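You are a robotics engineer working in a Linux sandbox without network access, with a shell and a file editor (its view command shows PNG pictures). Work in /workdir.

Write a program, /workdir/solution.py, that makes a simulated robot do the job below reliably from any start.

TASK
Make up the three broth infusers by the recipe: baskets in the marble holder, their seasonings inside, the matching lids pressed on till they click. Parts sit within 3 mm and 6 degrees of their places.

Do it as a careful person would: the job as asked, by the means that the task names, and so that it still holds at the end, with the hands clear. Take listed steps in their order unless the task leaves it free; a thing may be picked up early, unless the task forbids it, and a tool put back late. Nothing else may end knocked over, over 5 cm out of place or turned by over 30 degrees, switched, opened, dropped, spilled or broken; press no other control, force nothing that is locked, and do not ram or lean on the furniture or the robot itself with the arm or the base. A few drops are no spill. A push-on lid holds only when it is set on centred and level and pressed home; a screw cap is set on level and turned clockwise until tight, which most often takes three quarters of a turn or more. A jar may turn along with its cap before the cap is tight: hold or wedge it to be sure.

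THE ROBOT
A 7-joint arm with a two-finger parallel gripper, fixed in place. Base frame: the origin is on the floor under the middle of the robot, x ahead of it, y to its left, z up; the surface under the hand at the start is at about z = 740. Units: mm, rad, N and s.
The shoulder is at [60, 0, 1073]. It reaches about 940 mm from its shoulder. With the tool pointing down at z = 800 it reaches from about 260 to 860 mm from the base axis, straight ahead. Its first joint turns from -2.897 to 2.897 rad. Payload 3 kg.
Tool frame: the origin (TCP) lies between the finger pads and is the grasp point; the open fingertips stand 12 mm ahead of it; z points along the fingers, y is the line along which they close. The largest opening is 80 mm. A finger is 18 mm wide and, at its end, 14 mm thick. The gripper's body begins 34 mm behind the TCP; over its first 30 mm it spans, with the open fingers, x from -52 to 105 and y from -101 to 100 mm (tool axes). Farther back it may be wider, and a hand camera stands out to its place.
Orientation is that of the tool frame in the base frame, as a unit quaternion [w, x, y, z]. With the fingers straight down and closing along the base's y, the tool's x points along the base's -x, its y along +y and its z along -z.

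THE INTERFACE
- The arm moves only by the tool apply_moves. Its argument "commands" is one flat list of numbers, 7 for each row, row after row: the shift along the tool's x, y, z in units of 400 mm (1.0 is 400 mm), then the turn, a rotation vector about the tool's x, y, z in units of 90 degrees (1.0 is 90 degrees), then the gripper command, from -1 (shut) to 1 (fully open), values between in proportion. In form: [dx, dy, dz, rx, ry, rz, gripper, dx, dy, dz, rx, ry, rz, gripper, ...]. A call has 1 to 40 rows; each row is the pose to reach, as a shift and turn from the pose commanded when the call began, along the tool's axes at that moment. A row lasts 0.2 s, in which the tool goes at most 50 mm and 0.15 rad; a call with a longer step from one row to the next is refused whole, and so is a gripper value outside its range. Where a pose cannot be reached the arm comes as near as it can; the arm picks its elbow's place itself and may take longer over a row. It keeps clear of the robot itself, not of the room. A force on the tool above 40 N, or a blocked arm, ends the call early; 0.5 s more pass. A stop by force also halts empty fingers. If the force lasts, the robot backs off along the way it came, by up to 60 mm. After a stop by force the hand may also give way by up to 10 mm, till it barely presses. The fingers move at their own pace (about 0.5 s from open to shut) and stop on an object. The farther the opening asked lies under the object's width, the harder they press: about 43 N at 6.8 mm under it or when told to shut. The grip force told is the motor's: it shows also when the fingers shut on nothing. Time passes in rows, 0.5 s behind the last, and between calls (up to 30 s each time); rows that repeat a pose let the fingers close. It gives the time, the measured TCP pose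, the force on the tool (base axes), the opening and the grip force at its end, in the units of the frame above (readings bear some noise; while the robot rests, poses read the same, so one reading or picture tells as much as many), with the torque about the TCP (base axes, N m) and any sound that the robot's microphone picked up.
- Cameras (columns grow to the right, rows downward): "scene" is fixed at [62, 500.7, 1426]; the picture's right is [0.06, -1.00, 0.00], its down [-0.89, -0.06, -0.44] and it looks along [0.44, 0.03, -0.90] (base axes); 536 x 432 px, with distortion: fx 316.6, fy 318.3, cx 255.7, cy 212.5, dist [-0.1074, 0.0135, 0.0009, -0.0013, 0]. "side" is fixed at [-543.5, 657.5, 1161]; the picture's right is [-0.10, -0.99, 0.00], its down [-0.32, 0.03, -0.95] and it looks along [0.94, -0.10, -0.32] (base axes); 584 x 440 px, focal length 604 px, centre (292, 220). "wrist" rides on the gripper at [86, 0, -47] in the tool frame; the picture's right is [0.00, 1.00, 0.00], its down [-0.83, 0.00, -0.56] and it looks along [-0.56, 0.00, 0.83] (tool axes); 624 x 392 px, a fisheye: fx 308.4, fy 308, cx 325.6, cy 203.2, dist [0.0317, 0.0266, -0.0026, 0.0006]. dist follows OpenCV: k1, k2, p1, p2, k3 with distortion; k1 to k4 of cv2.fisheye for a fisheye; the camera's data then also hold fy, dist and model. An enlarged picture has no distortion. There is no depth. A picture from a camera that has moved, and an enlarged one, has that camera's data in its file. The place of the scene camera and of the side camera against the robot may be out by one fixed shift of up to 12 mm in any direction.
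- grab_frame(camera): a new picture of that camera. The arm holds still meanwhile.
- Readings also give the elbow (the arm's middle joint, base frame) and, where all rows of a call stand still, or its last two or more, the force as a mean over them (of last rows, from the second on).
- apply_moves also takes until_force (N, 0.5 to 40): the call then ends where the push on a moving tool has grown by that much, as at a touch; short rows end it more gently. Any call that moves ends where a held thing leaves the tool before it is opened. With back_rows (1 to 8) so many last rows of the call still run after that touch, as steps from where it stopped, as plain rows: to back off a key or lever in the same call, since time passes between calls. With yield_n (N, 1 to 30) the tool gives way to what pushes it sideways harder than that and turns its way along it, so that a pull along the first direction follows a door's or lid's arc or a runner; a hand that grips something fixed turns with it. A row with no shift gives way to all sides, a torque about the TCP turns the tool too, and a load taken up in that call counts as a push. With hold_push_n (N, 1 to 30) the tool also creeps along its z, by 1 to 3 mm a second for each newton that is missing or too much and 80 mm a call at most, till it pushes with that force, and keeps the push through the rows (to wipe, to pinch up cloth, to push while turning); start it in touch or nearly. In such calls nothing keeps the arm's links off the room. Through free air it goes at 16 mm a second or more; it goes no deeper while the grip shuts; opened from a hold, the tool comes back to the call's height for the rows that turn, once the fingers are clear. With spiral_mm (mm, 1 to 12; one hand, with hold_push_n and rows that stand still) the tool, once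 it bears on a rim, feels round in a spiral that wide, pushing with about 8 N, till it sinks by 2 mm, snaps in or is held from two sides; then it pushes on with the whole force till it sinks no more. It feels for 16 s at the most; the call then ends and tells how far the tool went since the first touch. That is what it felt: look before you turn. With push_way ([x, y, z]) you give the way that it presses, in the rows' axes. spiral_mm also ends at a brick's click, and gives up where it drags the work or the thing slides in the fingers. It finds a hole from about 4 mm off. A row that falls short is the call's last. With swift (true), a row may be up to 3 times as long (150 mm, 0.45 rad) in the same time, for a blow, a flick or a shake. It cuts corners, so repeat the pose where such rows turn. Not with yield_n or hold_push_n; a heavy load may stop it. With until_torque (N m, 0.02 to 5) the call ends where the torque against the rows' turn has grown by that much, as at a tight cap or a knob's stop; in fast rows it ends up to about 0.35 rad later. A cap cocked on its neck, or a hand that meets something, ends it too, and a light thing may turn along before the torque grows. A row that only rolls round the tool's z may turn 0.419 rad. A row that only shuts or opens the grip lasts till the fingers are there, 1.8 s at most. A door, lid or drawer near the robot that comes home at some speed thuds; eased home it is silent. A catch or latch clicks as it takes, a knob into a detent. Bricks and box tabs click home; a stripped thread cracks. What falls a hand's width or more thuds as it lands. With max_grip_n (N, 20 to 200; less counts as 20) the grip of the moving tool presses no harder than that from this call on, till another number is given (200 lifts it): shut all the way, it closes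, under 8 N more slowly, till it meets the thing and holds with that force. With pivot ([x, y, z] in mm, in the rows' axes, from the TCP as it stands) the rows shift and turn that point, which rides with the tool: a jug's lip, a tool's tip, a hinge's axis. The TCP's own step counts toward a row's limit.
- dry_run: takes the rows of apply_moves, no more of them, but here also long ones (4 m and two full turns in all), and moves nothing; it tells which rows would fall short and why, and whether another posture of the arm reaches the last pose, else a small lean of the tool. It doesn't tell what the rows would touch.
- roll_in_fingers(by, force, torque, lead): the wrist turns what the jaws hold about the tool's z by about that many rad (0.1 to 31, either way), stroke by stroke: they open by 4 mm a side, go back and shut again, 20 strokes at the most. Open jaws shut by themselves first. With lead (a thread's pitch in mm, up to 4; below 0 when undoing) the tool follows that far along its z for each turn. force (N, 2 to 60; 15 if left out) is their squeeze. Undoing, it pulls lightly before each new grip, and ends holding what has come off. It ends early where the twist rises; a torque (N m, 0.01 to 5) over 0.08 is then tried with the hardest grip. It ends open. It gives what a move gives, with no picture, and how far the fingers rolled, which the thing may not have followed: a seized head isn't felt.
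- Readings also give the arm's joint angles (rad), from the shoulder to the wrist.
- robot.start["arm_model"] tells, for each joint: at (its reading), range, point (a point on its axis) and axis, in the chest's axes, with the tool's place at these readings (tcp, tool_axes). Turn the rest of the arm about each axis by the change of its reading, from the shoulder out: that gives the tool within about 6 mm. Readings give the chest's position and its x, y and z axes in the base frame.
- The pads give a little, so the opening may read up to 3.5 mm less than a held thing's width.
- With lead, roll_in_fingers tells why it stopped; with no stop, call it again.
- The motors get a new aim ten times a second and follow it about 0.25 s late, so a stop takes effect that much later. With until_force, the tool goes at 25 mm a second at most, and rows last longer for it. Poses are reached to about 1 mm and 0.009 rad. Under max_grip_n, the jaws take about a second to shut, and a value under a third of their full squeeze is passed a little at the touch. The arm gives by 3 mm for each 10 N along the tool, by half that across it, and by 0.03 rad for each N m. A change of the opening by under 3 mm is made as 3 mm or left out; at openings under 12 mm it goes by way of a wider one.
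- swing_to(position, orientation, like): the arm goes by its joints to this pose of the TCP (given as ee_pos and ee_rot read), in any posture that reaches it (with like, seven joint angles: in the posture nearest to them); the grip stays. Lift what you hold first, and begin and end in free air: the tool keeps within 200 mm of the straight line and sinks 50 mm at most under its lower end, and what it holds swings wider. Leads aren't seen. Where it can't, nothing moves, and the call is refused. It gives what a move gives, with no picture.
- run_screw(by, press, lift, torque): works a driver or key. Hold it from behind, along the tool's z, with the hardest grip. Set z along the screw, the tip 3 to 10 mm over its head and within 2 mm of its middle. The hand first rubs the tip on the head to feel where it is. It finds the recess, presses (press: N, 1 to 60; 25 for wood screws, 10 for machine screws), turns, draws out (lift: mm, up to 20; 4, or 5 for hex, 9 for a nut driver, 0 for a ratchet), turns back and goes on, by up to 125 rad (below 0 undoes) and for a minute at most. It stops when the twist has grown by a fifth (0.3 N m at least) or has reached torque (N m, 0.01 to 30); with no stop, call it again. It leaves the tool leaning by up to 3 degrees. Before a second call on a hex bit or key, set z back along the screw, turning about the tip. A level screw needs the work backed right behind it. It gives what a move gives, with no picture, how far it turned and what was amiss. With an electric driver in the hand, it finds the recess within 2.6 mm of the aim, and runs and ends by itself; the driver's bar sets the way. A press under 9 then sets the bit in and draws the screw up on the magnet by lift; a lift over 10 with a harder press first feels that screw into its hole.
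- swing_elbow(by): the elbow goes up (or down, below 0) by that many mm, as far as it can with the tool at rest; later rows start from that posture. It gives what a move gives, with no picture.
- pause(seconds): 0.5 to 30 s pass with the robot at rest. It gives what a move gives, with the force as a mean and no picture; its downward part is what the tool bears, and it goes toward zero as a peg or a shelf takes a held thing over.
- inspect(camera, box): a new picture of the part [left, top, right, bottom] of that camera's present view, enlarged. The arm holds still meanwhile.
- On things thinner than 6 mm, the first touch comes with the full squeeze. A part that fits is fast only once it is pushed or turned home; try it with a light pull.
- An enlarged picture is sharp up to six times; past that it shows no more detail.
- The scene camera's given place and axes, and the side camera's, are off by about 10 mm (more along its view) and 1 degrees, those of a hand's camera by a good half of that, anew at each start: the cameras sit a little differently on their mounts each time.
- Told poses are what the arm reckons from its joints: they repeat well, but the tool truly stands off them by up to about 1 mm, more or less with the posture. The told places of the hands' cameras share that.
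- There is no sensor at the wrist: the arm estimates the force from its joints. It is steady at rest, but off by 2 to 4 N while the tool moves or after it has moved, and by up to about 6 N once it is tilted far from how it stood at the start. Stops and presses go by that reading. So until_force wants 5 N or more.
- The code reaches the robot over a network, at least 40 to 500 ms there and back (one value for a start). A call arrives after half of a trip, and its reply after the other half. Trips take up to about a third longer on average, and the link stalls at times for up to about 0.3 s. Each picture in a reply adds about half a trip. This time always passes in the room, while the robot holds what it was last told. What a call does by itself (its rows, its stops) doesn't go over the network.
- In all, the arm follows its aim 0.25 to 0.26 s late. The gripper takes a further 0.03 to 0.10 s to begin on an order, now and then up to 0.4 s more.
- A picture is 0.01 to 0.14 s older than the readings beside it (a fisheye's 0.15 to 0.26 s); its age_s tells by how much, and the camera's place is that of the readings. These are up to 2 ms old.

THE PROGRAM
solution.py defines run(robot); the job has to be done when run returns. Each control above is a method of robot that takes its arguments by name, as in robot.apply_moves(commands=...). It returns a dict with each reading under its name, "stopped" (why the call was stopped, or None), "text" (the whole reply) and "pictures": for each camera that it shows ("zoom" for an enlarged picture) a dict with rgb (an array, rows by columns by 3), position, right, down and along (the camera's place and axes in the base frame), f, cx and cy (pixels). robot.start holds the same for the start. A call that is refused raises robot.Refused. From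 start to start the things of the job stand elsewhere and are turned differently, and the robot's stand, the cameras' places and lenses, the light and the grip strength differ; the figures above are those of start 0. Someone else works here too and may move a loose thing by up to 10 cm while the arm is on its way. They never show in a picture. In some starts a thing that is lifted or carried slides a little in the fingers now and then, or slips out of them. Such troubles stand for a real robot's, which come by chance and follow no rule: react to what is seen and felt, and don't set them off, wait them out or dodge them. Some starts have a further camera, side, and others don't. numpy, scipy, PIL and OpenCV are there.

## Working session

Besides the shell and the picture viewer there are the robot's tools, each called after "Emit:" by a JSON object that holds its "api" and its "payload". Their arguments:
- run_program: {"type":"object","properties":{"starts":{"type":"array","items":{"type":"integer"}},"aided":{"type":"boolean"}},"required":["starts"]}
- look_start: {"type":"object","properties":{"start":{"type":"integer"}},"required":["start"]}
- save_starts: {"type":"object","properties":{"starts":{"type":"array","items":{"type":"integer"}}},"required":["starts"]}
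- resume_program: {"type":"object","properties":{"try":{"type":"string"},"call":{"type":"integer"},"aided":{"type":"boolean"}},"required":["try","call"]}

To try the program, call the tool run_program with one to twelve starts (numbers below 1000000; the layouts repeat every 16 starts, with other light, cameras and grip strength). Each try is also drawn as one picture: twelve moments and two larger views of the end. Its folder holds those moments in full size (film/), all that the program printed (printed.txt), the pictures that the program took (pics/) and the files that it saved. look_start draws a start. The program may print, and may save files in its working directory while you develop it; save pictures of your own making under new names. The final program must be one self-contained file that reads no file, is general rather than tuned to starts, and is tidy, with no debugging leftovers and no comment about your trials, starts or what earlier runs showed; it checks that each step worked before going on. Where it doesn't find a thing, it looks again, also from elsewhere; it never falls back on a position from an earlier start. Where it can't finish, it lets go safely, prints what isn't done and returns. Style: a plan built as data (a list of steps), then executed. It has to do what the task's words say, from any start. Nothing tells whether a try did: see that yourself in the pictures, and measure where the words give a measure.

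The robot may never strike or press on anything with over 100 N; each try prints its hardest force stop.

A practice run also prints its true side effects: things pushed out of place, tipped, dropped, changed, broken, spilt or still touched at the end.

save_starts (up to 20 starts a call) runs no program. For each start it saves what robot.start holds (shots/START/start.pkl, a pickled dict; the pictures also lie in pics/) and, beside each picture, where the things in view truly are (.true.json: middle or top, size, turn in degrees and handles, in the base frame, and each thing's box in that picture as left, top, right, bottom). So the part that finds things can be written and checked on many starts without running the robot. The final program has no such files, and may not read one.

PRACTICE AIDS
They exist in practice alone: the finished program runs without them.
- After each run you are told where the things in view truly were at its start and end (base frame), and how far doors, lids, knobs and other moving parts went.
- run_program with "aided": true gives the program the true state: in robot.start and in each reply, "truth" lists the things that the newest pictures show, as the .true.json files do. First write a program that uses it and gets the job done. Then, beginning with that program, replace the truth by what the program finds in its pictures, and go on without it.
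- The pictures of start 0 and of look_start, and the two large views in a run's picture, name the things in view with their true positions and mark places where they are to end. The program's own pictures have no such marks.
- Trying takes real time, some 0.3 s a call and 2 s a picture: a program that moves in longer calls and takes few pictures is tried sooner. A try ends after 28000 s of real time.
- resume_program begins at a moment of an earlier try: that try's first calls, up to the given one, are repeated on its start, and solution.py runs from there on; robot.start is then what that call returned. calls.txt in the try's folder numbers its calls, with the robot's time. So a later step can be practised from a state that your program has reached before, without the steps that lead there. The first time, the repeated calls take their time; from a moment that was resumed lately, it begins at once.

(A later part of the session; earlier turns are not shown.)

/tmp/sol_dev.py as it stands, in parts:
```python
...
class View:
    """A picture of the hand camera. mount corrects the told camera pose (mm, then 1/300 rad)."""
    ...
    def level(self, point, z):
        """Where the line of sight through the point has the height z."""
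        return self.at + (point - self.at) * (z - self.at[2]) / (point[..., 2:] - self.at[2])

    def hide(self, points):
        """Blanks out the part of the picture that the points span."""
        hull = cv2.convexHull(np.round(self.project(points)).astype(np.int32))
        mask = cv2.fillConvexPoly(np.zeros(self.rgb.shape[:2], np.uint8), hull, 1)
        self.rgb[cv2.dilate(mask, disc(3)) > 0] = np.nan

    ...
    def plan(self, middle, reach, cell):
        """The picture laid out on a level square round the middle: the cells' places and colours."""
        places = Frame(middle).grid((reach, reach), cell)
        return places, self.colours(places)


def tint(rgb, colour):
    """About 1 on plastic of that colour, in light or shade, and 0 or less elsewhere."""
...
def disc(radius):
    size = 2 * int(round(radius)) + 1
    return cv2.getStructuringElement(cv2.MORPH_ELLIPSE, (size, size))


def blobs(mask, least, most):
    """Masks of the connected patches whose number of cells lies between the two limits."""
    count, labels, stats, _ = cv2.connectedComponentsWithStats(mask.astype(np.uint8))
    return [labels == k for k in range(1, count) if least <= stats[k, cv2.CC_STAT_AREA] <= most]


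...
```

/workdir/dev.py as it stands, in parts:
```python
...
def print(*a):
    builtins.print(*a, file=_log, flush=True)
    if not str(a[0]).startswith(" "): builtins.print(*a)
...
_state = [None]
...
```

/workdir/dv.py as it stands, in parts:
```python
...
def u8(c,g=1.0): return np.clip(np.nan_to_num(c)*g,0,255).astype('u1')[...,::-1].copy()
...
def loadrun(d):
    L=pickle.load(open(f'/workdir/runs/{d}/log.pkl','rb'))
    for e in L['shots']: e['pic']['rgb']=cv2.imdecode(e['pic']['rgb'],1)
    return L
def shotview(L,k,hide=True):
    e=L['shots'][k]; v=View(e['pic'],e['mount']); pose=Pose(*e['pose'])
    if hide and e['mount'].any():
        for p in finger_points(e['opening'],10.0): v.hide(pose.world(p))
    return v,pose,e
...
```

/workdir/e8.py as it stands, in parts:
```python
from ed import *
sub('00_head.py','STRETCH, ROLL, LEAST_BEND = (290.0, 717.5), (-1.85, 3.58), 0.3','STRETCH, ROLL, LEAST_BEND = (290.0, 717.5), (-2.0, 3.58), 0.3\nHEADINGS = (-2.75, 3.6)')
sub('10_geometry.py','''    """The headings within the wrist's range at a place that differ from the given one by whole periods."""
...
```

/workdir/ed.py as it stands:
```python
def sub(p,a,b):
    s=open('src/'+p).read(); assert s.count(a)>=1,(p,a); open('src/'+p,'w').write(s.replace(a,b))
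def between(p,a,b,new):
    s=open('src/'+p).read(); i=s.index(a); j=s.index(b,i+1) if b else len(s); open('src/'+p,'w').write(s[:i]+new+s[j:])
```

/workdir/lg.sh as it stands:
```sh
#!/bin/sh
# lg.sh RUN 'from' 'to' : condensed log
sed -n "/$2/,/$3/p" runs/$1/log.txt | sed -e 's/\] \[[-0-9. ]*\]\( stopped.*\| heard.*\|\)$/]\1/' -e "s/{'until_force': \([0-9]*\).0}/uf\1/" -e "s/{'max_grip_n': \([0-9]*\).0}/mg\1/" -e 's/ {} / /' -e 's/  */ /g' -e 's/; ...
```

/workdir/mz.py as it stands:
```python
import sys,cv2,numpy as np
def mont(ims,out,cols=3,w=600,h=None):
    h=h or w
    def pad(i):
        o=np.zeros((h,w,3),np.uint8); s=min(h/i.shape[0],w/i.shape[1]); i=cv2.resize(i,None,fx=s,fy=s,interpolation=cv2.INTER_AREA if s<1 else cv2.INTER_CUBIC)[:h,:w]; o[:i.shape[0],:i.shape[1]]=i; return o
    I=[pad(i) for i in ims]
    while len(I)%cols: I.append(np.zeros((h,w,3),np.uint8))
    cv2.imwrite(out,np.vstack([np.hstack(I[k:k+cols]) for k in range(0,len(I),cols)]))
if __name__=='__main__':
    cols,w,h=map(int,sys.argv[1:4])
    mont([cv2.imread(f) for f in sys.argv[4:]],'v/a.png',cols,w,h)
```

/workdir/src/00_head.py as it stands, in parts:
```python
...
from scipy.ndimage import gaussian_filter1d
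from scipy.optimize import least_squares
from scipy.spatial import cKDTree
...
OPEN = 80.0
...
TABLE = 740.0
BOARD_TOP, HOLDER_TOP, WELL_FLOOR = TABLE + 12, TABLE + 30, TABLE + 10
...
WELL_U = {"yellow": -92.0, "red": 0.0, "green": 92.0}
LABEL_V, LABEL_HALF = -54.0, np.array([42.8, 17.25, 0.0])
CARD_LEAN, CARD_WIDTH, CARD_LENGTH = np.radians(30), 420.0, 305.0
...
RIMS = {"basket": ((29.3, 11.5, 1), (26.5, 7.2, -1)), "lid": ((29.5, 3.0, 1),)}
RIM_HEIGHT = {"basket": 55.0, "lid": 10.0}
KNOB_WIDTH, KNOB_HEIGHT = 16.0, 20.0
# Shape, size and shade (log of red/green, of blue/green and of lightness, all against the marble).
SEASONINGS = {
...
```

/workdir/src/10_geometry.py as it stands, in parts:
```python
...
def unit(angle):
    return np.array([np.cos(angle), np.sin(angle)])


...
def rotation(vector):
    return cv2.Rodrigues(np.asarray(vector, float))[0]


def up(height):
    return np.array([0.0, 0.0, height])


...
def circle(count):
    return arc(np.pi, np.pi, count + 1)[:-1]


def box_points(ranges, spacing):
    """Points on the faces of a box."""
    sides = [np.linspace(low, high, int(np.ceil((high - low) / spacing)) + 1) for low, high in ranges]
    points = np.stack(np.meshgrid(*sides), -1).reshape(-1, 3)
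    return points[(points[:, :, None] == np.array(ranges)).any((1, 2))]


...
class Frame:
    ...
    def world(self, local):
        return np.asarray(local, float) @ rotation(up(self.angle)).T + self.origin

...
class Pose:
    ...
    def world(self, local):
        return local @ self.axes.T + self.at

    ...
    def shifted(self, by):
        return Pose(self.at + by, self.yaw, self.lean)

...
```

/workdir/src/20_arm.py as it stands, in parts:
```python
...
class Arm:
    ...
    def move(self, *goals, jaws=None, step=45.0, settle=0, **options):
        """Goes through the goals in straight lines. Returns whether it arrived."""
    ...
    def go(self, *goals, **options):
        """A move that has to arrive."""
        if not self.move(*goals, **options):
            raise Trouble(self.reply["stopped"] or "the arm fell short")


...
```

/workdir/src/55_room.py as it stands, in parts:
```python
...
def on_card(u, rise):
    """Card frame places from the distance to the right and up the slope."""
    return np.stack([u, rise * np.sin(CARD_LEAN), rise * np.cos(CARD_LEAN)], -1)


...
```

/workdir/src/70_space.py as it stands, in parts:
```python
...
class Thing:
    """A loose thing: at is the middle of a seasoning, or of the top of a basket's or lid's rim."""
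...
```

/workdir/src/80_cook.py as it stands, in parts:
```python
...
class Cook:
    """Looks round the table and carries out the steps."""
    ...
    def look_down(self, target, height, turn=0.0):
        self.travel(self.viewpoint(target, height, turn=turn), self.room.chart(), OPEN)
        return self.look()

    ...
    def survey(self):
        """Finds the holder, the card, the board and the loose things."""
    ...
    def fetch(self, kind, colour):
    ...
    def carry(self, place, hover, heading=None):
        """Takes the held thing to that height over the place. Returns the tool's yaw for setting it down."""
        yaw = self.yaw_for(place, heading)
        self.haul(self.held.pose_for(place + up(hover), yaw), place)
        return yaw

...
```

View /workdir/v/a.png

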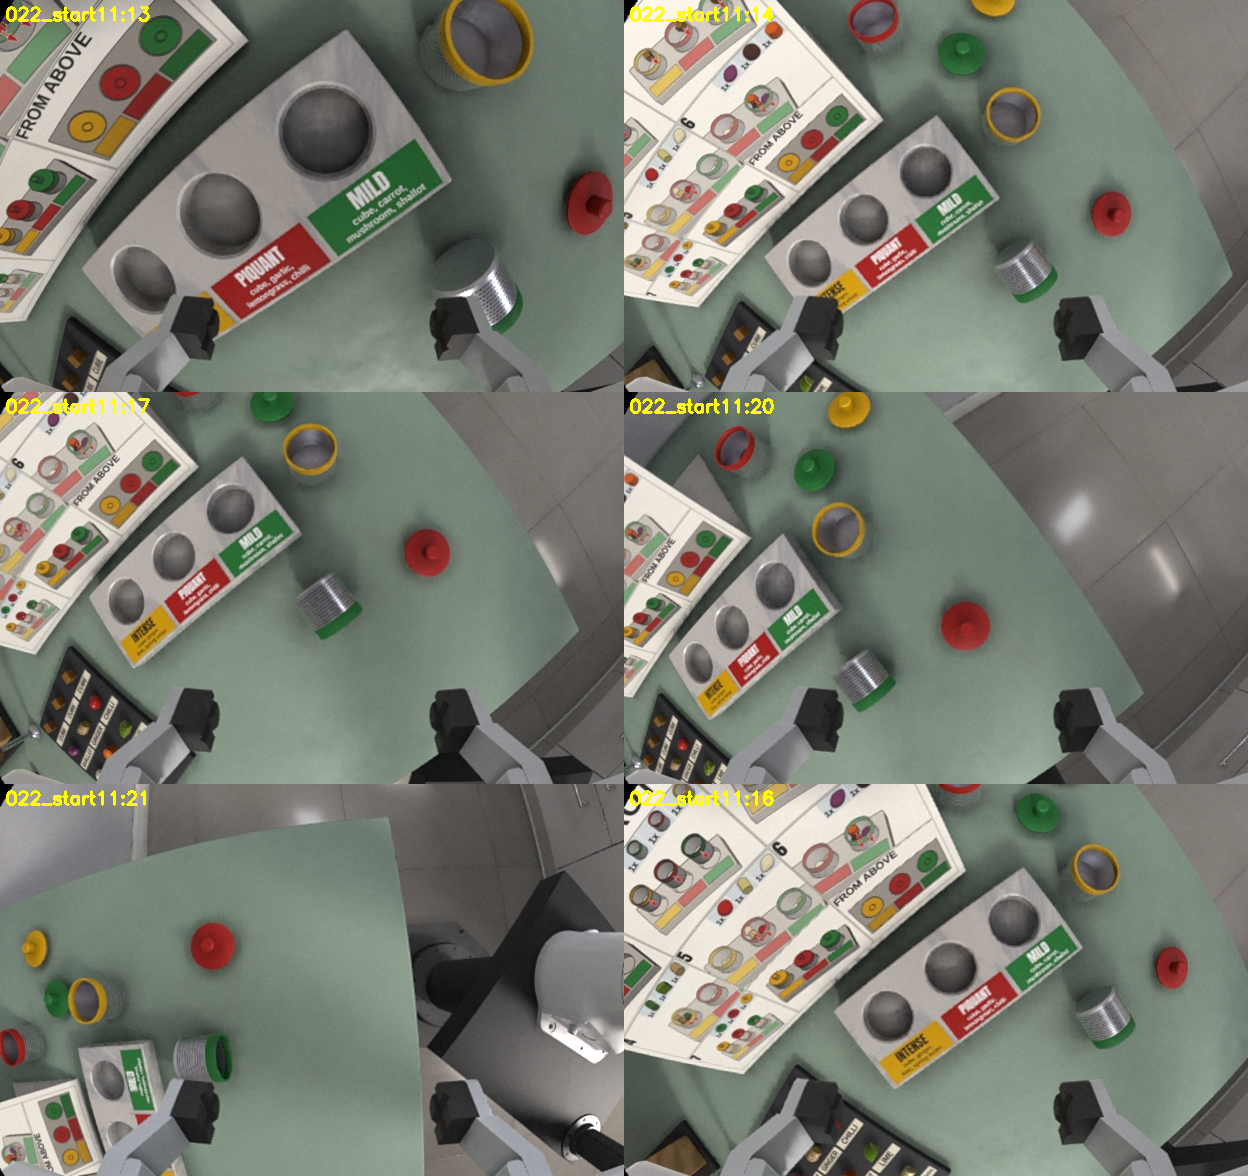

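```bash
cd /workdir && cp -r src src_056 && cat build.sh && python3 - <<'E'
from ed import *
sub('00_head.py','from scipy.optimize import least_squares','from scipy.optimize import differential_evolution, least_squares')
sub('00_head.py','KNOB_WIDTH, KNOB_HEIGHT = 16.0, 20.0','KNOB_WIDTH, KNOB_HEIGHT = 16.0, 20.0\nMESH_RADIUS, PLUG_RADIUS = 28.0, 26.0')
open('src/50_parts.py','a').write('''def spot_colour(view, kind, colour, middle, reach):
    """The middle of the largest patch that may belong to a basket or lid of that colour, or None."""
    places, colours = view.plan(middle, reach, 1.0)
    mask = cv2.morphologyEx((tint(colours, colour) > 0.4).astype(np.uint8), cv2.MORPH_OPEN, disc(7 if kind == "lid" else 1))
    patch = max(blobs(mask, 200, 5000), key=np.sum, default=None)
    return None if patch is None else places[patch].mean(0)


def painted(view, kind, top, axes, middle, reach):
    """The cells of 1 mm round the middle in which a basket or lid with that top and those axes shows its colour."""
    def solid(radius, *rises):
        points = top + np.vstack([radius * ring + rise * axes[:, 2] for rise in rises])
        hull = cv2.convexHull(np.int32(8 * ((view.level(points, middle[2]) - middle)[:, :2] + reach)))
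        return cv2.fillConvexPoly(np.zeros((2 * reach + 1,) * 2, np.uint8), hull, 1, shift=3) > 0

    ring, ((radius, depth, _), *inner) = circle(24) @ axes.T, RIMS[kind]
    if kind == "lid":
        return solid(radius, -depth, 0) | solid(PLUG_RADIUS, -RIM_HEIGHT[kind], 0) | solid(KNOB_WIDTH / 2, 0, KNOB_HEIGHT)
    if (view.at - top) @ axes[:, 2] < -depth:
        return solid(radius, -depth, 0) & ~solid(MESH_RADIUS, -RIM_HEIGHT[kind], -depth)
    return solid(radius, -depth, 0) & ~(solid(inner[0][0], 0) & solid(inner[0][0], -inner[0][1]))


def fit_fallen(views, kind, colour, middle):
    """The middle of the top and the lean of a basket or lid that may lie any way, and how well they fit (up to 1)."""
    def covered(values):
        top, axes = middle + values[:3], rotation([-values[4], values[3], 0])
        return np.concatenate([stain[painted(view, kind, top, axes, middle, 80)] for view, stain in zip(views, stains)])

    stains = [np.nan_to_num(np.clip(5 * tint(view.plan(middle, 80, 1.0)[1], colour) - 2, -1, 1)) for view in views]
    bounds = [(-30, 30), (-30, 30), (TABLE - middle[2], TABLE + 95 - middle[2]), (-2.6, 2.6), (-2.6, 2.6)]
    best = differential_evolution(lambda values: -covered(values).sum(), bounds, "rand1bin", 120, 12, polish=False, seed=0).x
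    cells = covered(best)
    return middle + best[:3], best[3:], cells.sum() / max(np.abs(cells).sum(), 1000)


''')
E
cat > x6.py <<'E'
# ---- experiment: deliberate drops, pictures only
import os
_rng = np.random.default_rng(int.from_bytes(os.urandom(4), "little"))
def _run(robot):
    c = Cook(robot); _state[0] = c; c.survey(); H = c.room.holder.frame
    def drop(kind, colour, u, v, foot):
        _step[0] = f"drop {kind} {colour}"
        c.fetch(kind, colour)
        place = H.world([u, v, foot + RIM_HEIGHT[kind] - HOLDER_TOP])
        c.carry(place - up(20), 20)
        c.arm.move(c.arm.aim, jaws=OPEN, settle=3); c.held = None
        c.arm.go(c.arm.aim.shifted(up(45)))
        lost = np.array([*place[:2], TABLE + 35])
        view = c.look_down(lost - up(35), 370); k = len(_shots) - 1
        label = H.world(box_points(np.c_[-LABEL_HALF, LABEL_HALF], 10) + [WELL_U[colour], LABEL_V, 0])
        sheet = on_card(*np.meshgrid(np.linspace(-CARD_WIDTH - 5, 5, 20), np.linspace(-5, CARD_LENGTH, 20)))
        known = [label, c.room.card.frame.world(sheet.reshape(-1, 3)), *(np.vstack([t.foot, t.foot + up(t.height + 10)]) for t in c.room.loose if t.colour in ("", colour))]
        for p in known: view.hide(p)
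        m = spot_colour(view, kind, colour, lost, 200)
        print("drop", kind, colour, round(u), round(v), "shot", k, m if m is None else m.round())
        m = lost if m is None else m
        for off in 80 * circle(3): c.look_down(m + off, 210)
        _shots[k]["drop"] = (kind, colour, m, known)
        c.room.loose.append(Thing("basket", "", np.array([*m[:2], 815.])))
    try:
        r = _rng.uniform
        drop("basket", "green", *((141 + r(3, 22), r(-50, 0)) if r() < 0.4 else (92 + r(-20, 30), -73 - r(3, 22))), 786)
        drop("basket", "red", *(r(8, 26) * unit(r(-2, 0))), 786)
        drop("basket", "yellow", -92, 0, 772)
        drop("lid", "red", r(-40, 0), -73 - r(2, 20), 843)
        drop("lid", "yellow", *([-92, 0] + r(8, 32) * unit(r(-2.5, -0.5))), 835)
    except Trouble as t: print("trouble", t)
E
./build.sh x6.py
```

```text
#!/bin/sh
cd /workdir
if [ "$1" = final ]; then cat src/*.py > solution.py; else cat src/*.py dev.py $1 > solution.py; fi
python -m py_compile solution.py
```

Emit:
{"api": "run_program", "payload": {"starts": [2,4,8,15]}}

```text
start 2: the program ran to its end; ended at 136 s after 67 calls; force stops 0; side effects: inf basket red is still touched; picture: runs/057_start2/film.png
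truly, at the start (base frame, mm): yellow infuser basket middle [723.0, -107.0, 767.0], turned -96.0 degrees; bouillon cube middle [765.0, 444.0, 759.0], turned -120.0 degrees; ginger chunk middle [694.0, 398.0, 760.0], turned -107.0 degrees; lime chunk middle [623.0, 351.0, 761.0], turned -94.0 degrees; spring onion chunk middle [589.0, 481.0, 760.0], turned -81.0 degrees; red infuser basket middle [917.0, -81.0, 767.0], turned -112.0 degrees; bouillon cube middle [752.0, 385.0, 759.0], turned -118.0 degrees; small peeled clove middle [647.0, 468.0, 760.0], turned -105.0 degrees; lemongrass chunk middle [564.0, 364.0, 759.0], turned -92.0 degrees; red cherry pepper middle [681.0, 339.0, 760.0], turned -79.0 degrees; green infuser basket middle [528.0, -55.0, 767.0], turned -95.0 degrees; bouillon cube middle [740.0, 326.0, 759.0], turned -116.0 degrees; carrot chunk middle [635.0, 410.0, 759.0], turned -103.0 degrees; mushroom cap middle [576.0, 422.0, 760.0], turned -90.0 degrees; small shallot middle [706.0, 456.0, 760.0], turned -127.0 degrees; yellow infuser lid middle [888.0, -169.0, 755.0], turned -87.0 degrees
truly, at the end (base frame, mm): yellow infuser basket middle [720.0, 114.0, 788.0], turned -158.0 degrees; bouillon cube middle [765.0, 444.0, 759.0], turned -120.0 degrees; ginger chunk middle [694.0, 398.0, 760.0], turned -107.0 degrees; lime chunk middle [623.0, 351.0, 761.0], turned -94.0 degrees; spring onion chunk middle [589.0, 481.0, 760.0], turned -81.0 degrees; red infuser basket middle [721.0, 197.0, 789.0], turned 74.0 degrees; bouillon cube middle [752.0, 385.0, 759.0], turned -118.0 degrees; small peeled clove middle [647.0, 468.0, 760.0], turned -105.0 degrees; lemongrass chunk middle [564.0, 364.0, 759.0], turned -92.0 degrees; red cherry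 pepper middle [681.0, 339.0, 760.0], turned -79.0 degrees; green infuser basket middle [569.0, -7.0, 769.0], turned -90.0 degrees; bouillon cube middle [740.0, 326.0, 759.0], turned -116.0 degrees; carrot chunk middle [635.0, 410.0, 759.0], turned -103.0 degrees; mushroom cap middle [576.0, 422.0, 760.0], turned -90.0 degrees; small shallot middle [706.0, 456.0, 760.0], turned -127.0 degrees; yellow infuser lid middle [888.0, -169.0, 755.0], turned -87.0 degrees
drop basket green 118 -89 shot 13 [543.  -5. 775.]
drop basket red -1 -12 shot 18 [747. 112. 775.]
trouble stopped in row 13: the held thing left the tool; the commanded pose is now the measured one

start 4: the program ran to its end; ended at 200 s after 111 calls; force stops 0; side effects: none; picture: runs/057_start4/film.png
truly, at the start (base frame, mm): yellow infuser basket middle [586.0, 431.0, 767.0], turned -38.0 degrees; bouillon cube middle [240.0, 855.0, 759.0], turned -73.0 degrees; ginger chunk middle [225.0, 772.0, 760.0], turned -60.0 degrees; lime chunk middle [211.0, 688.0, 761.0], turned -47.0 degrees; spring onion chunk middle [93.0, 752.0, 760.0], turned -34.0 degrees; red infuser basket middle [638.0, 498.0, 767.0], turned -32.0 degrees; bouillon cube middle [275.0, 806.0, 759.0], turned -71.0 degrees; small peeled clove middle [142.0, 786.0, 760.0], turned -58.0 degrees; lemongrass chunk middle [162.0, 654.0, 759.0], turned -45.0 degrees; red cherry pepper middle [260.0, 723.0, 760.0], turned -32.0 degrees; green infuser basket middle [448.0, 330.0, 767.0], turned -23.0 degrees; bouillon cube middle [309.0, 757.0, 759.0], turned -69.0 degrees; carrot chunk middle [176.0, 737.0, 759.0], turned -56.0 degrees; mushroom cap middle [127.0, 703.0, 760.0], turned -43.0 degrees; small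 shallot middle [191.0, 821.0, 760.0], turned -80.0 degrees; yellow infuser lid middle [764.0, 447.0, 755.0], turned -31.0 degrees
truly, at the end (base frame, mm): yellow infuser basket middle [392.0, 653.0, 797.0], turned -37.0 degrees; bouillon cube middle [240.0, 855.0, 759.0], turned -73.0 degrees; ginger chunk middle [225.0, 772.0, 760.0], turned -60.0 degrees; lime chunk middle [211.0, 688.0, 761.0], turned -47.0 degrees; spring onion chunk middle [93.0, 752.0, 760.0], turned -34.0 degrees; red infuser basket middle [322.0, 676.0, 798.0], turned 83.0 degrees; bouillon cube middle [275.0, 806.0, 759.0], turned -71.0 degrees; small peeled clove middle [142.0, 786.0, 760.0], turned -58.0 degrees; lemongrass chunk middle [162.0, 654.0, 759.0], turned -45.0 degrees; red cherry pepper middle [260.0, 723.0, 760.0], turned -32.0 degrees; green infuser basket middle [405.0, 408.0, 769.0], turned -45.0 degrees; bouillon cube middle [309.0, 757.0, 759.0], turned -69.0 degrees; carrot chunk middle [176.0, 737.0, 759.0], turned -56.0 degrees; mushroom cap middle [127.0, 703.0, 760.0], turned -43.0 degrees; small shallot middle [191.0, 821.0, 760.0], turned -80.0 degrees; yellow infuser lid middle [266.0, 520.0, 755.0], turned 82.0 degrees
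drop basket green 108 -92 shot 13 [386. 390. 775.]
drop basket red 15 -14 shot 18 [434. 614. 775.]
drop basket yellow -92 0 shot 23 [396. 656. 775.]
drop lid red -15 -79 shot 28 [287. 686. 775.]
drop lid yellow -91 -16 shot 33 [273. 529. 775.]

start 8: the program ran to its end; ended at 117 s after 47 calls; force stops 0; side effects: none; picture: runs/057_start8/film.png
truly, at the start (base frame, mm): yellow infuser basket middle [584.0, 434.0, 767.0], turned -51.0 degrees; bouillon cube middle [212.0, 840.0, 759.0], turned -59.0 degrees; ginger chunk middle [217.0, 756.0, 760.0], turned -46.0 degrees; lime chunk middle [223.0, 671.0, 761.0], turned -33.0 degrees; spring onion chunk middle [93.0, 705.0, 760.0], turned -20.0 degrees; red infuser basket middle [695.0, 565.0, 767.0], turned -41.0 degrees; bouillon cube middle [257.0, 800.0, 759.0], turned -57.0 degrees; small peeled clove middle [133.0, 750.0, 760.0], turned -44.0 degrees; lemongrass chunk middle [183.0, 626.0, 759.0], turned -31.0 degrees; red cherry pepper middle [262.0, 716.0, 760.0], turned -18.0 degrees; green infuser basket middle [369.0, 379.0, 767.0], turned -49.0 degrees; bouillon cube middle [302.0, 761.0, 759.0], turned -55.0 degrees; carrot chunk middle [178.0, 710.0, 759.0], turned -42.0 degrees; mushroom cap middle [138.0, 665.0, 760.0], turned -29.0 degrees; small shallot middle [172.0, 795.0, 760.0], turned -66.0 degrees; yellow infuser lid middle [756.0, 434.0, 755.0], turned -14.0 degrees
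truly, at the end (base frame, mm): yellow infuser basket middle [584.0, 434.0, 767.0], turned -51.0 degrees; bouillon cube middle [212.0, 840.0, 759.0], turned -59.0 degrees; ginger chunk middle [217.0, 756.0, 760.0], turned -46.0 degrees; lime chunk middle [223.0, 671.0, 761.0], turned -33.0 degrees; spring onion chunk middle [93.0, 705.0, 760.0], turned -20.0 degrees; red infuser basket middle [694.0, 565.0, 767.0], turned -38.0 degrees; bouillon cube middle [257.0, 800.0, 759.0], turned -57.0 degrees; small peeled clove middle [133.0, 750.0, 760.0], turned -44.0 degrees; lemongrass chunk middle [183.0, 626.0, 759.0], turned -31.0 degrees; red cherry pepper middle [262.0, 716.0, 760.0], turned -18.0 degrees; green infuser basket middle [379.0, 423.0, 769.0], turned -45.0 degrees; bouillon cube middle [302.0, 761.0, 759.0], turned -55.0 degrees; carrot chunk middle [178.0, 710.0, 759.0], turned -42.0 degrees; mushroom cap middle [138.0, 665.0, 760.0], turned -29.0 degrees; small shallot middle [172.0, 795.0, 760.0], turned -66.0 degrees; yellow infuser lid middle [756.0, 434.0, 755.0], turned -14.0 degrees
drop basket green 78 -92 shot 13 [360. 404. 775.]
trouble stopped in row 4: the held thing left the tool; the commanded pose is now the measured one

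start 15: the program ran to its end; ended at 80 s after 30 calls; force stops 0; side effects: none; picture: runs/057_start15/film.png
truly, at the start (base frame, mm): yellow infuser basket middle [716.0, -92.0, 767.0], turned -78.0 degrees; bouillon cube middle [785.0, 449.0, 759.0], turned -103.0 degrees; ginger chunk middle [730.0, 385.0, 760.0], turned -90.0 degrees; lime chunk middle [675.0, 320.0, 761.0], turned -77.0 degrees; spring onion chunk middle [606.0, 435.0, 760.0], turned -64.0 degrees; red infuser basket middle [864.0, -63.0, 767.0], turned -117.0 degrees; bouillon cube middle [790.0, 389.0, 759.0], turned -101.0 degrees; small peeled clove middle [665.0, 439.0, 760.0], turned -88.0 degrees; lemongrass chunk middle [615.0, 315.0, 759.0], turned -75.0 degrees; red cherry pepper middle [735.0, 325.0, 760.0], turned -62.0 degrees; green infuser basket middle [556.0, -85.0, 767.0], turned -96.0 degrees; bouillon cube middle [795.0, 330.0, 759.0], turned -99.0 degrees; carrot chunk middle [670.0, 380.0, 759.0], turned -86.0 degrees; mushroom cap middle [611.0, 375.0, 760.0], turned -73.0 degrees; small shallot middle [725.0, 444.0, 760.0], turned -110.0 degrees; yellow infuser lid middle [843.0, -212.0, 755.0], turned -67.0 degrees
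truly, at the end (base frame, mm): yellow infuser basket middle [716.0, -92.0, 767.0], turned -78.0 degrees; bouillon cube middle [785.0, 449.0, 759.0], turned -103.0 degrees; ginger chunk middle [730.0, 385.0, 760.0], turned -90.0 degrees; lime chunk middle [675.0, 320.0, 761.0], turned -77.0 degrees; spring onion chunk middle [606.0, 435.0, 760.0], turned -64.0 degrees; red infuser basket middle [864.0, -63.0, 767.0], turned -117.0 degrees; bouillon cube middle [790.0, 389.0, 759.0], turned -101.0 degrees; small peeled clove middle [665.0, 439.0, 760.0], turned -88.0 degrees; lemongrass chunk middle [615.0, 315.0, 759.0], turned -75.0 degrees; red cherry pepper middle [735.0, 325.0, 760.0], turned -62.0 degrees; green infuser basket middle [554.0, -87.0, 767.0], turned -99.0 degrees; bouillon cube middle [795.0, 330.0, 759.0], turned -99.0 degrees; carrot chunk middle [670.0, 380.0, 759.0], turned -86.0 degrees; mushroom cap middle [611.0, 375.0, 760.0], turned -73.0 degrees; small shallot middle [725.0, 444.0, 760.0], turned -110.0 degrees; yellow infuser lid middle [843.0, -212.0, 755.0], turned -67.0 degrees
trouble stopped in row 4: the held thing left the tool; the commanded pose is now the measured one
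```

```bash
cd /workdir && cat > t50.py <<'E'
from dv import *
import sys,time
ims=[]
for run in sys.argv[1:]:
    L=loadrun(run)
    for k,e in enumerate(L['shots']):
        if 'drop' not in e: continue
        kind,colour,m,known=e['drop']; V=[shotview(L,k+i)[0] for i in (1,2,3)]
        for v in V:
            for p in known: v.hide(p)
        t0=time.time(); top,lean,q=fit_fallen(V,kind,colour,m); ax=rotation([-lean[1],lean[0],0])
        mid=top+ax[:,2]*(-27.5 if kind=='basket' else 5)
        print(run,kind,colour,'mid',mid.round(1),'slant',round(np.linalg.norm(lean),2),'head',round(np.degrees(np.arctan2(lean[1],lean[0]))),'q',round(q,2),f'{time.time()-t0:.1f}s')
        for v in V:
            raw=View(v.picture,e['mount']); im=u8(raw.plan(m,80,1.0)[1],1.4); im[np.isnan(v.plan(m,80,1.0)[1]).any(-1)]//=2
            im=cv2.resize(im,None,fx=2,fy=2); M=cv2.resize(painted(v,kind,top,ax,m,80).astype('u1'),None,fx=2,fy=2,interpolation=0)
            cv2.drawContours(im,cv2.findContours(M,cv2.RETR_LIST,1)[0],-1,(255,0,255),1); ims.append(im)
mont(ims,'v/a.png',6,215,215)
E
python3 t50.py 057_start2 057_start4 057_start8; ./lg.sh 057_start2 'drop basket red' xxx 30 | tail -12
```

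```text
 58 look 20
 59 t122 7 j80 [688.5 87.8 900.3] err [0.5 0.4 0.7] y1.83 l0.55 o79.8 g0 [ 1. 1. -1.]
 60 look 21
 61 t125 8 j76 [ 724.1 -106.9 837.2] err [ 0.6 -0.1 -0. ] y2.12 l0.00 o75.8 g0 [-0. -0. 0.]
 62 look 22
 notice + | - basket@747,112,815/0.0 | = yellowbasket@723,-106,795/0.1 redlid@627,-169,750/0.0 | x
 63 t127 4 j76 [ 722.2 -105.9 837.4] err [-0.5 -0. 0.1] y2.12 l0.00 o75.8 g0 [ 1. -0. 1.]
 64 t130 12 {'until_force': 8.0, 'max_grip_n': 40.0} j76 [ 723.6 -106.2 792.7] err [ 0.9 -0.3 0.5] y2.12 l0.00 o75.8 g0 [-1. -0. 1.]
 65 t131 1 j0 [ 723.6 -105.9 792.5] err [ 0. 0.3 -0.2] y2.12 l0.00 o57.0 g40 [-1. -0. 1.]
 66 t133 4 j0 [ 722.2 -105.6 837.8] err [-0.5 0.3 0.5] y2.12 l0.00 o57.0 g40 [-0. -1. -0.]
 67 t136 16 j0 [730.2 171.3 834.6] err [ 3.2 -30.9 10.2] y1.71 l0.01 o0.0 g32 [ 1. -2. 12.] stopped in row 13: the held thing left the tool
trouble stopped in row 13: the held thing left the toolTraceback (most recent call last):
  File "/workdir/t50.py", line 11, in <module>
    t0=time.time(); top,lean,q=fit_fallen(V,kind,colour,m); ax=rotation([-lean[1],lean[0],0])
                               ~~~~~~~~~~^^^^^^^^^^^^^^^^^
  File "/workdir/src/50_parts.py", line 92, in fit_fallen
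    best = differential_evolution(lambda values: -covered(values).sum(), bounds, "rand1bin", 120, 12, polish=False, seed=0).x
           ~~~~~~~~~~~~~~~~~~~~~~^^^^^^^^^^^^^^^^^^^^^^^^^^^^^^^^^^^^^^^^^^^^^^^^^^^^^^^^^^^^^^^^^^^^^^^^^^^^^^^^^^^^^^^^^^
    return fun(*args, **kwargs)
    with DifferentialEvolutionSolver(func, bounds, args=args,
         ~~~~~~~~~~~~~~~~~~~~~~~~~~~^^^^^^^^^^^^^^^^^^^^^^^^^
                                     strategy=strategy,
                                     ^^^^^^^^^^^^^^^^^^
    ...<11 lines>...
                                     integrality=integrality,
                                     ^^^^^^^^^^^^^^^^^^^^^^^^
                                     vectorized=vectorized) as solver:
                                     ^^^^^^^^^^^^^^^^^^^^^^
    raise ValueError("Please select a valid mutation strategy")
ValueError: Please select a valid mutation strategy
```

View /workdir/v/a.png

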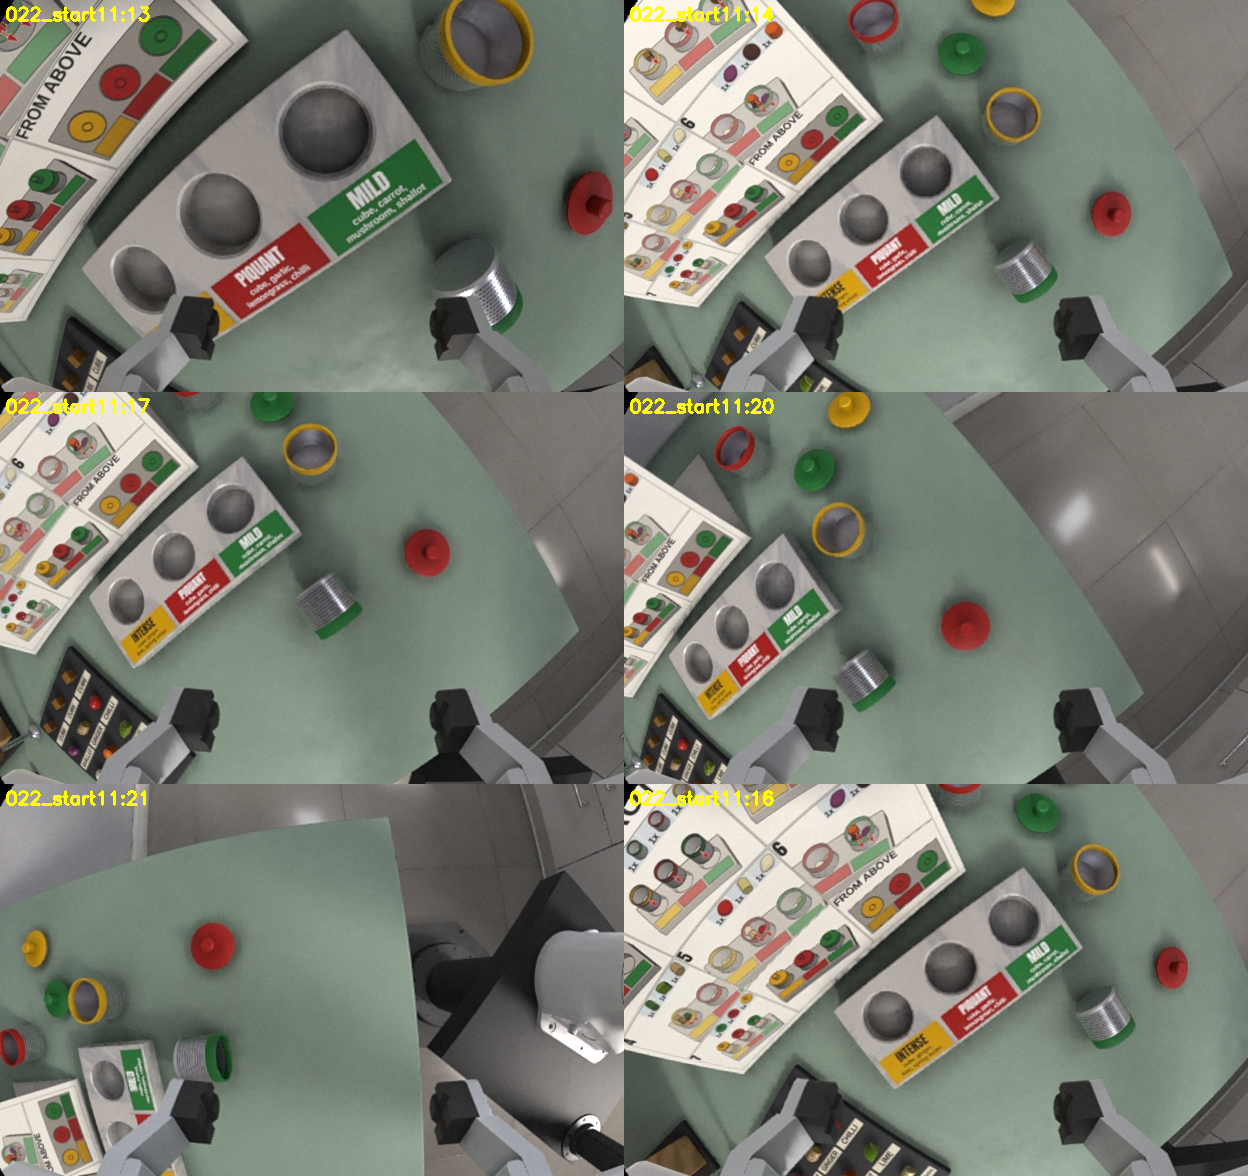

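```bash
cd /workdir && python3 - <<'E'
from ed import *
sub('50_parts.py','bounds, "rand1bin", 120, 12, polish=False, seed=0).x','bounds, strategy="rand1bin", maxiter=120,\n                                  popsize=12, polish=False, seed=0).x')
E
python3 t50.py 057_start2 057_start4 057_start8
```

```text
057_start2 basket green mid [569.9  -6.6 769.5] slant 1.58 head 180 q 0.98 2.0s
057_start2 basket red mid [762.5 115.6 818.4] slant 2.37 head -173 q 0.97 2.4s
057_start4 basket green mid [403.9 408.5 769.2] slant 1.58 head -133 q 0.97 2.6s
057_start4 basket red mid [434.4 595.6 789.5] slant 0.88 head 88 q 0.85 2.7s
057_start4 basket yellow mid [393.3 649.  795.9] slant 0.14 head 97 q 0.55 2.6s
057_start4 lid red mid [307.5 678.4 802.2] slant 1.63 head -6 q 0.39 2.0s
057_start4 lid yellow mid [265.7 520.4 740.8] slant 3.16 head 53 q 1.0 1.9s
057_start8 basket green mid [379.4 423.5 768.2] slant 1.6 head -135 q 0.98 2.4s
```

View /workdir/v/a.png

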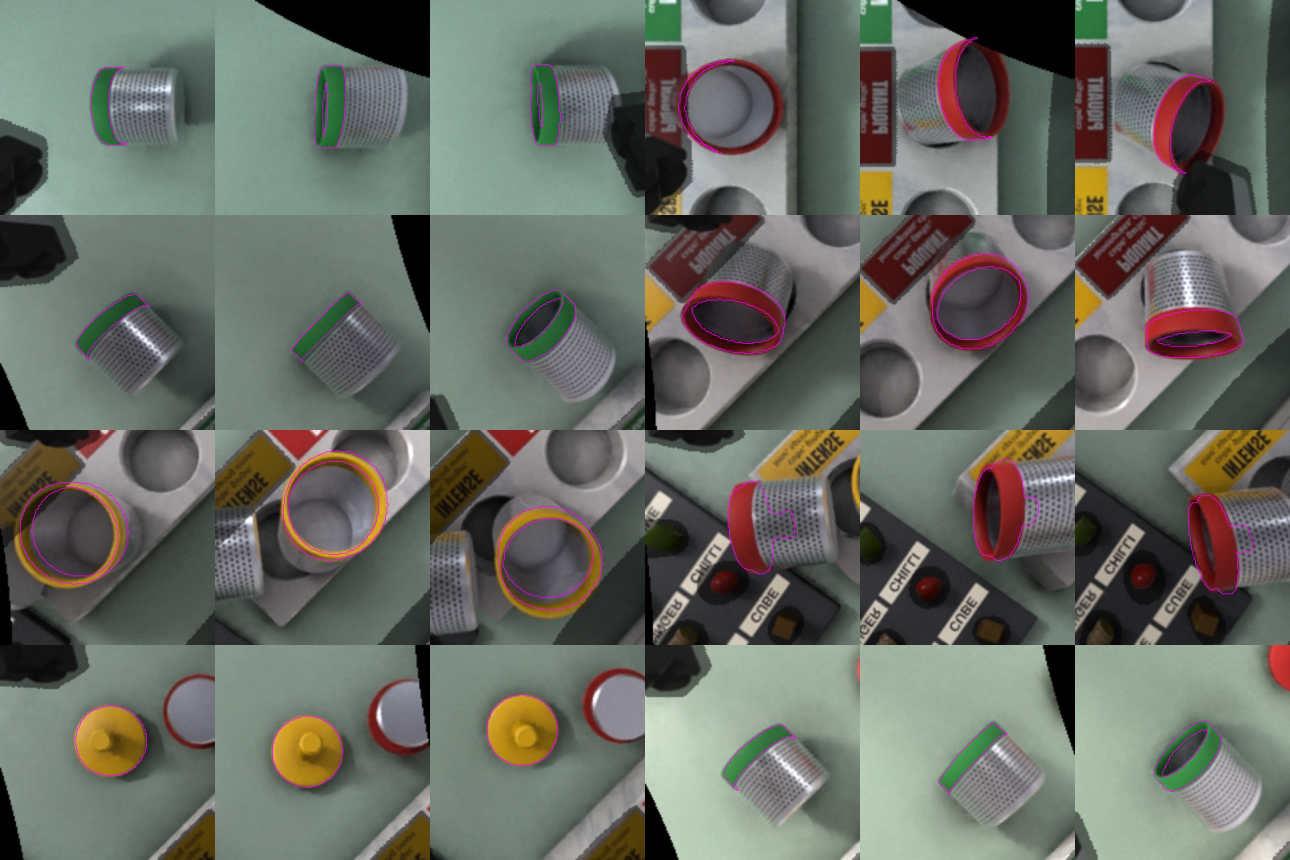

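```bash
cd /workdir && python3 - <<'E'
from ed import *
between('50_parts.py','    ring, ((radius, depth, _), *inner)',None,'''    ring, (radius, depth, _) = circle(24) @ axes.T, RIMS[kind][0]
    shown = solid(radius, -depth, 0)
    if kind == "lid":
        shown |= solid(KNOB_WIDTH / 2, 0, KNOB_HEIGHT)
    if (view.at - top) @ axes[:, 2] < -depth:
        return shown & ~solid(STEEL_RADIUS[kind], -RIM_HEIGHT[kind], -depth)
    for radius, depth, _ in RIMS[kind][1:]:
        shown &= ~(solid(radius, 0) & solid(radius, -depth))
    return shown


def fit_fallen(views, kind, colour, middle):
    """The middle of the top and the lean of a basket or lid that may lie any way, and how well they fit (up to 1)."""
    def placed(values):
        return middle + values[:3], values[3:] * min(1.0, most / np.linalg.norm(values[3:]))

    def covered(values):
        top, lean = placed(values)
        axes = rotation([-lean[1], lean[0], 0])
        return np.concatenate([stain[painted(view, kind, top, axes, middle, 80)] for view, stain in zip(views, stains)])

    stains = [np.nan_to_num(np.clip(5 * tint(view.plan(middle, 80, 1.0)[1], colour) - 2, -1, 1)) for view in views]
    most = {"basket": 1.7, "lid": np.pi}[kind]
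    bounds = [(-30, 30), (-30, 30), (TABLE - middle[2], TABLE + 95 - middle[2]), (-most, most), (-most, most)]
    best = min((differential_evolution(lambda values: -covered(values).sum(), bounds, popsize=8, tol=0.005, maxiter=80,
                                       polish=False, seed=seed) for seed in range(6)), key=lambda result: result.fun)
    return *placed(best.x), -best.fun / max(np.abs(covered(best.x)).sum(), 1000)


''')
sub('00_head.py','MESH_RADIUS, PLUG_RADIUS = 28.0, 26.0','STEEL_RADIUS = {"basket": 28.0, "lid": 26.0}')
E
cat > t51.py <<'E'
from dv import *
import sys,time
_de=differential_evolution; out=[]
def differential_evolution2(*a,**k):
    r=_de(*a,**k); out.append((round(-r.fun),r.nfev)); return r
fit_fallen.__globals__['differential_evolution']=differential_evolution2
src=open('t50.py').read().replace("        for v in V:\n            raw","        print('    ',out); out.clear()\n        for v in V:\n            raw").replace('from dv import *','')
exec(src)
E
python3 t51.py 057_start2 057_start4 057_start8
```

```text
057_start2 basket green mid [570.   -6.2 769.7] slant 1.58 head 180 q 0.99 3.0s
     [(2146, 1240), (3082, 1320), (3070, 1400), (3065, 1320), (2146, 1600), (3075, 1080)]
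057_start2 basket red mid [732.7 111.4 787.7] slant 0.75 head 8 q 0.97 5.8s
     [(3902, 1800), (853, 2840), (843, 2320), (846, 2840), (3898, 2080), (853, 2800)]
057_start4 basket green mid [404.5 408.4 769. ] slant 1.59 head -136 q 0.98 4.0s
     [(2056, 1600), (2741, 1840), (2068, 1920), (2736, 1720), (2749, 2160), (2734, 1520)]
057_start4 basket red mid [434.1 596.1 788.9] slant 0.87 head 92 q 0.99 6.4s
     [(747, 3240), (761, 3240), (1291, 2480), (4715, 2720), (753, 3120), (4706, 1840)]
057_start4 basket yellow mid [391.4 653.  797.7] slant 0.0 head 130 q 0.98 6.5s
     [(4332, 2840), (4324, 2440), (4322, 2040), (-791, 3240), (-708, 3240), (253, 3240)]
057_start4 lid red mid [293.6 679.  800.2] slant 1.41 head 174 q 0.59 3.6s
     [(3040, 1520), (3043, 1520), (3042, 1720), (3037, 1440), (3043, 1840), (3043, 1720)]
057_start4 lid yellow mid [266.1 520.6 754.7] slant 0.05 head 0 q 1.0 2.5s
     [(6602, 1080), (6604, 1240), (6597, 1320), (6595, 1160), (6603, 960), (6598, 1040)]
057_start8 basket green mid [379.5 423.3 767.8] slant 1.59 head -135 q 0.98 3.8s
     [(2675, 1760), (2270, 1400), (2686, 1960), (2691, 1720), (2680, 1600), (2679, 1720)]
```

```bash
cd /workdir && cat > t52.py <<'E'
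from dv import *
import sys,time
C=[]
for run in ('057_start2','057_start4'):
    L=loadrun(run)
    for k,e in enumerate(L['shots']):
        if 'drop' in e and e['drop'][0]=='basket':
            kind,colour,m,known=e['drop']; V=[shotview(L,k+i)[0] for i in (1,2,3)]
            for v in V:
                for p in known: v.hide(p)
            C.append((V,kind,colour,m))
def trial(V,kind,colour,middle,neg,blur,seed,strat):
    most=1.7
    S=[np.nan_to_num(np.clip(5 * tint(v.plan(middle, 80, 1.0)[1], colour) - 2, -1, 1)) for v in V]
    W=[np.maximum(s,-neg) for s in S]
    if blur: W=[cv2.GaussianBlur(w,(0,0),blur) for w in W]
    def sc(x,W):
        lean=x[3:]*min(1,most/np.linalg.norm(x[3:])); ax=rotation([-lean[1],lean[0],0])
        return sum(w[painted(v,kind,middle+x[:3],ax,middle,80)].sum() for v,w in zip(V,W))
    r=differential_evolution(lambda x:-sc(x,W),[(-30,30),(-30,30),(TABLE-middle[2],TABLE+95-middle[2]),(-most,most),(-most,most)],strategy=strat,popsize=8,tol=0.005,maxiter=80,polish=False,seed=seed)
    return round(sc(r.x,S)/100)
for neg,blur,strat in ((0.3,0,'best1bin'),(0.1,0,'best1bin'),(0.2,2,'best1bin'),(0.2,0,'randtobest1bin')):
    t0=time.time(); print(neg,blur,strat,[[trial(*c,neg,blur,s,strat) for s in range(6)] for c in C],round(time.time()-t0),flush=True)
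E
python3 t52.py
```

```text
0.3 0 best1bin [[21, 21, 31, 31, 31, 31], [39, 39, 39, 39, 39, 39], [20, 27, 27, 27, 20, 20], [47, 47, 47, 47, 12, 47], [43, 43, 43, 43, 43, 43]] 18
0.1 0 best1bin [[31, 31, 30, 21, 31, 31], [39, 39, 39, 39, 39, 0], [20, 20, 27, 27, 20, 27], [47, 47, 47, 47, 47, 47], [43, 43, 43, 43, 43, 43]] 18
0.2 2 best1bin [[21, 21, 21, 30, 30, 30], [38, 38, 1, 38, 38, 38], [18, 27, 26, 27, 27, 20], [47, 46, 47, 3, 47, 47], [43, 43, 43, 43, 43, 43]] 15
0.2 0 randtobest1bin [[31, 21, 31, 30, 31, 31], [39, 39, 39, 39, 39, 39], [20, 27, 27, 27, 20, 20], [47, 47, 47, 47, 47, 47], [43, 43, 43, 43, 43, 43]] 20
```

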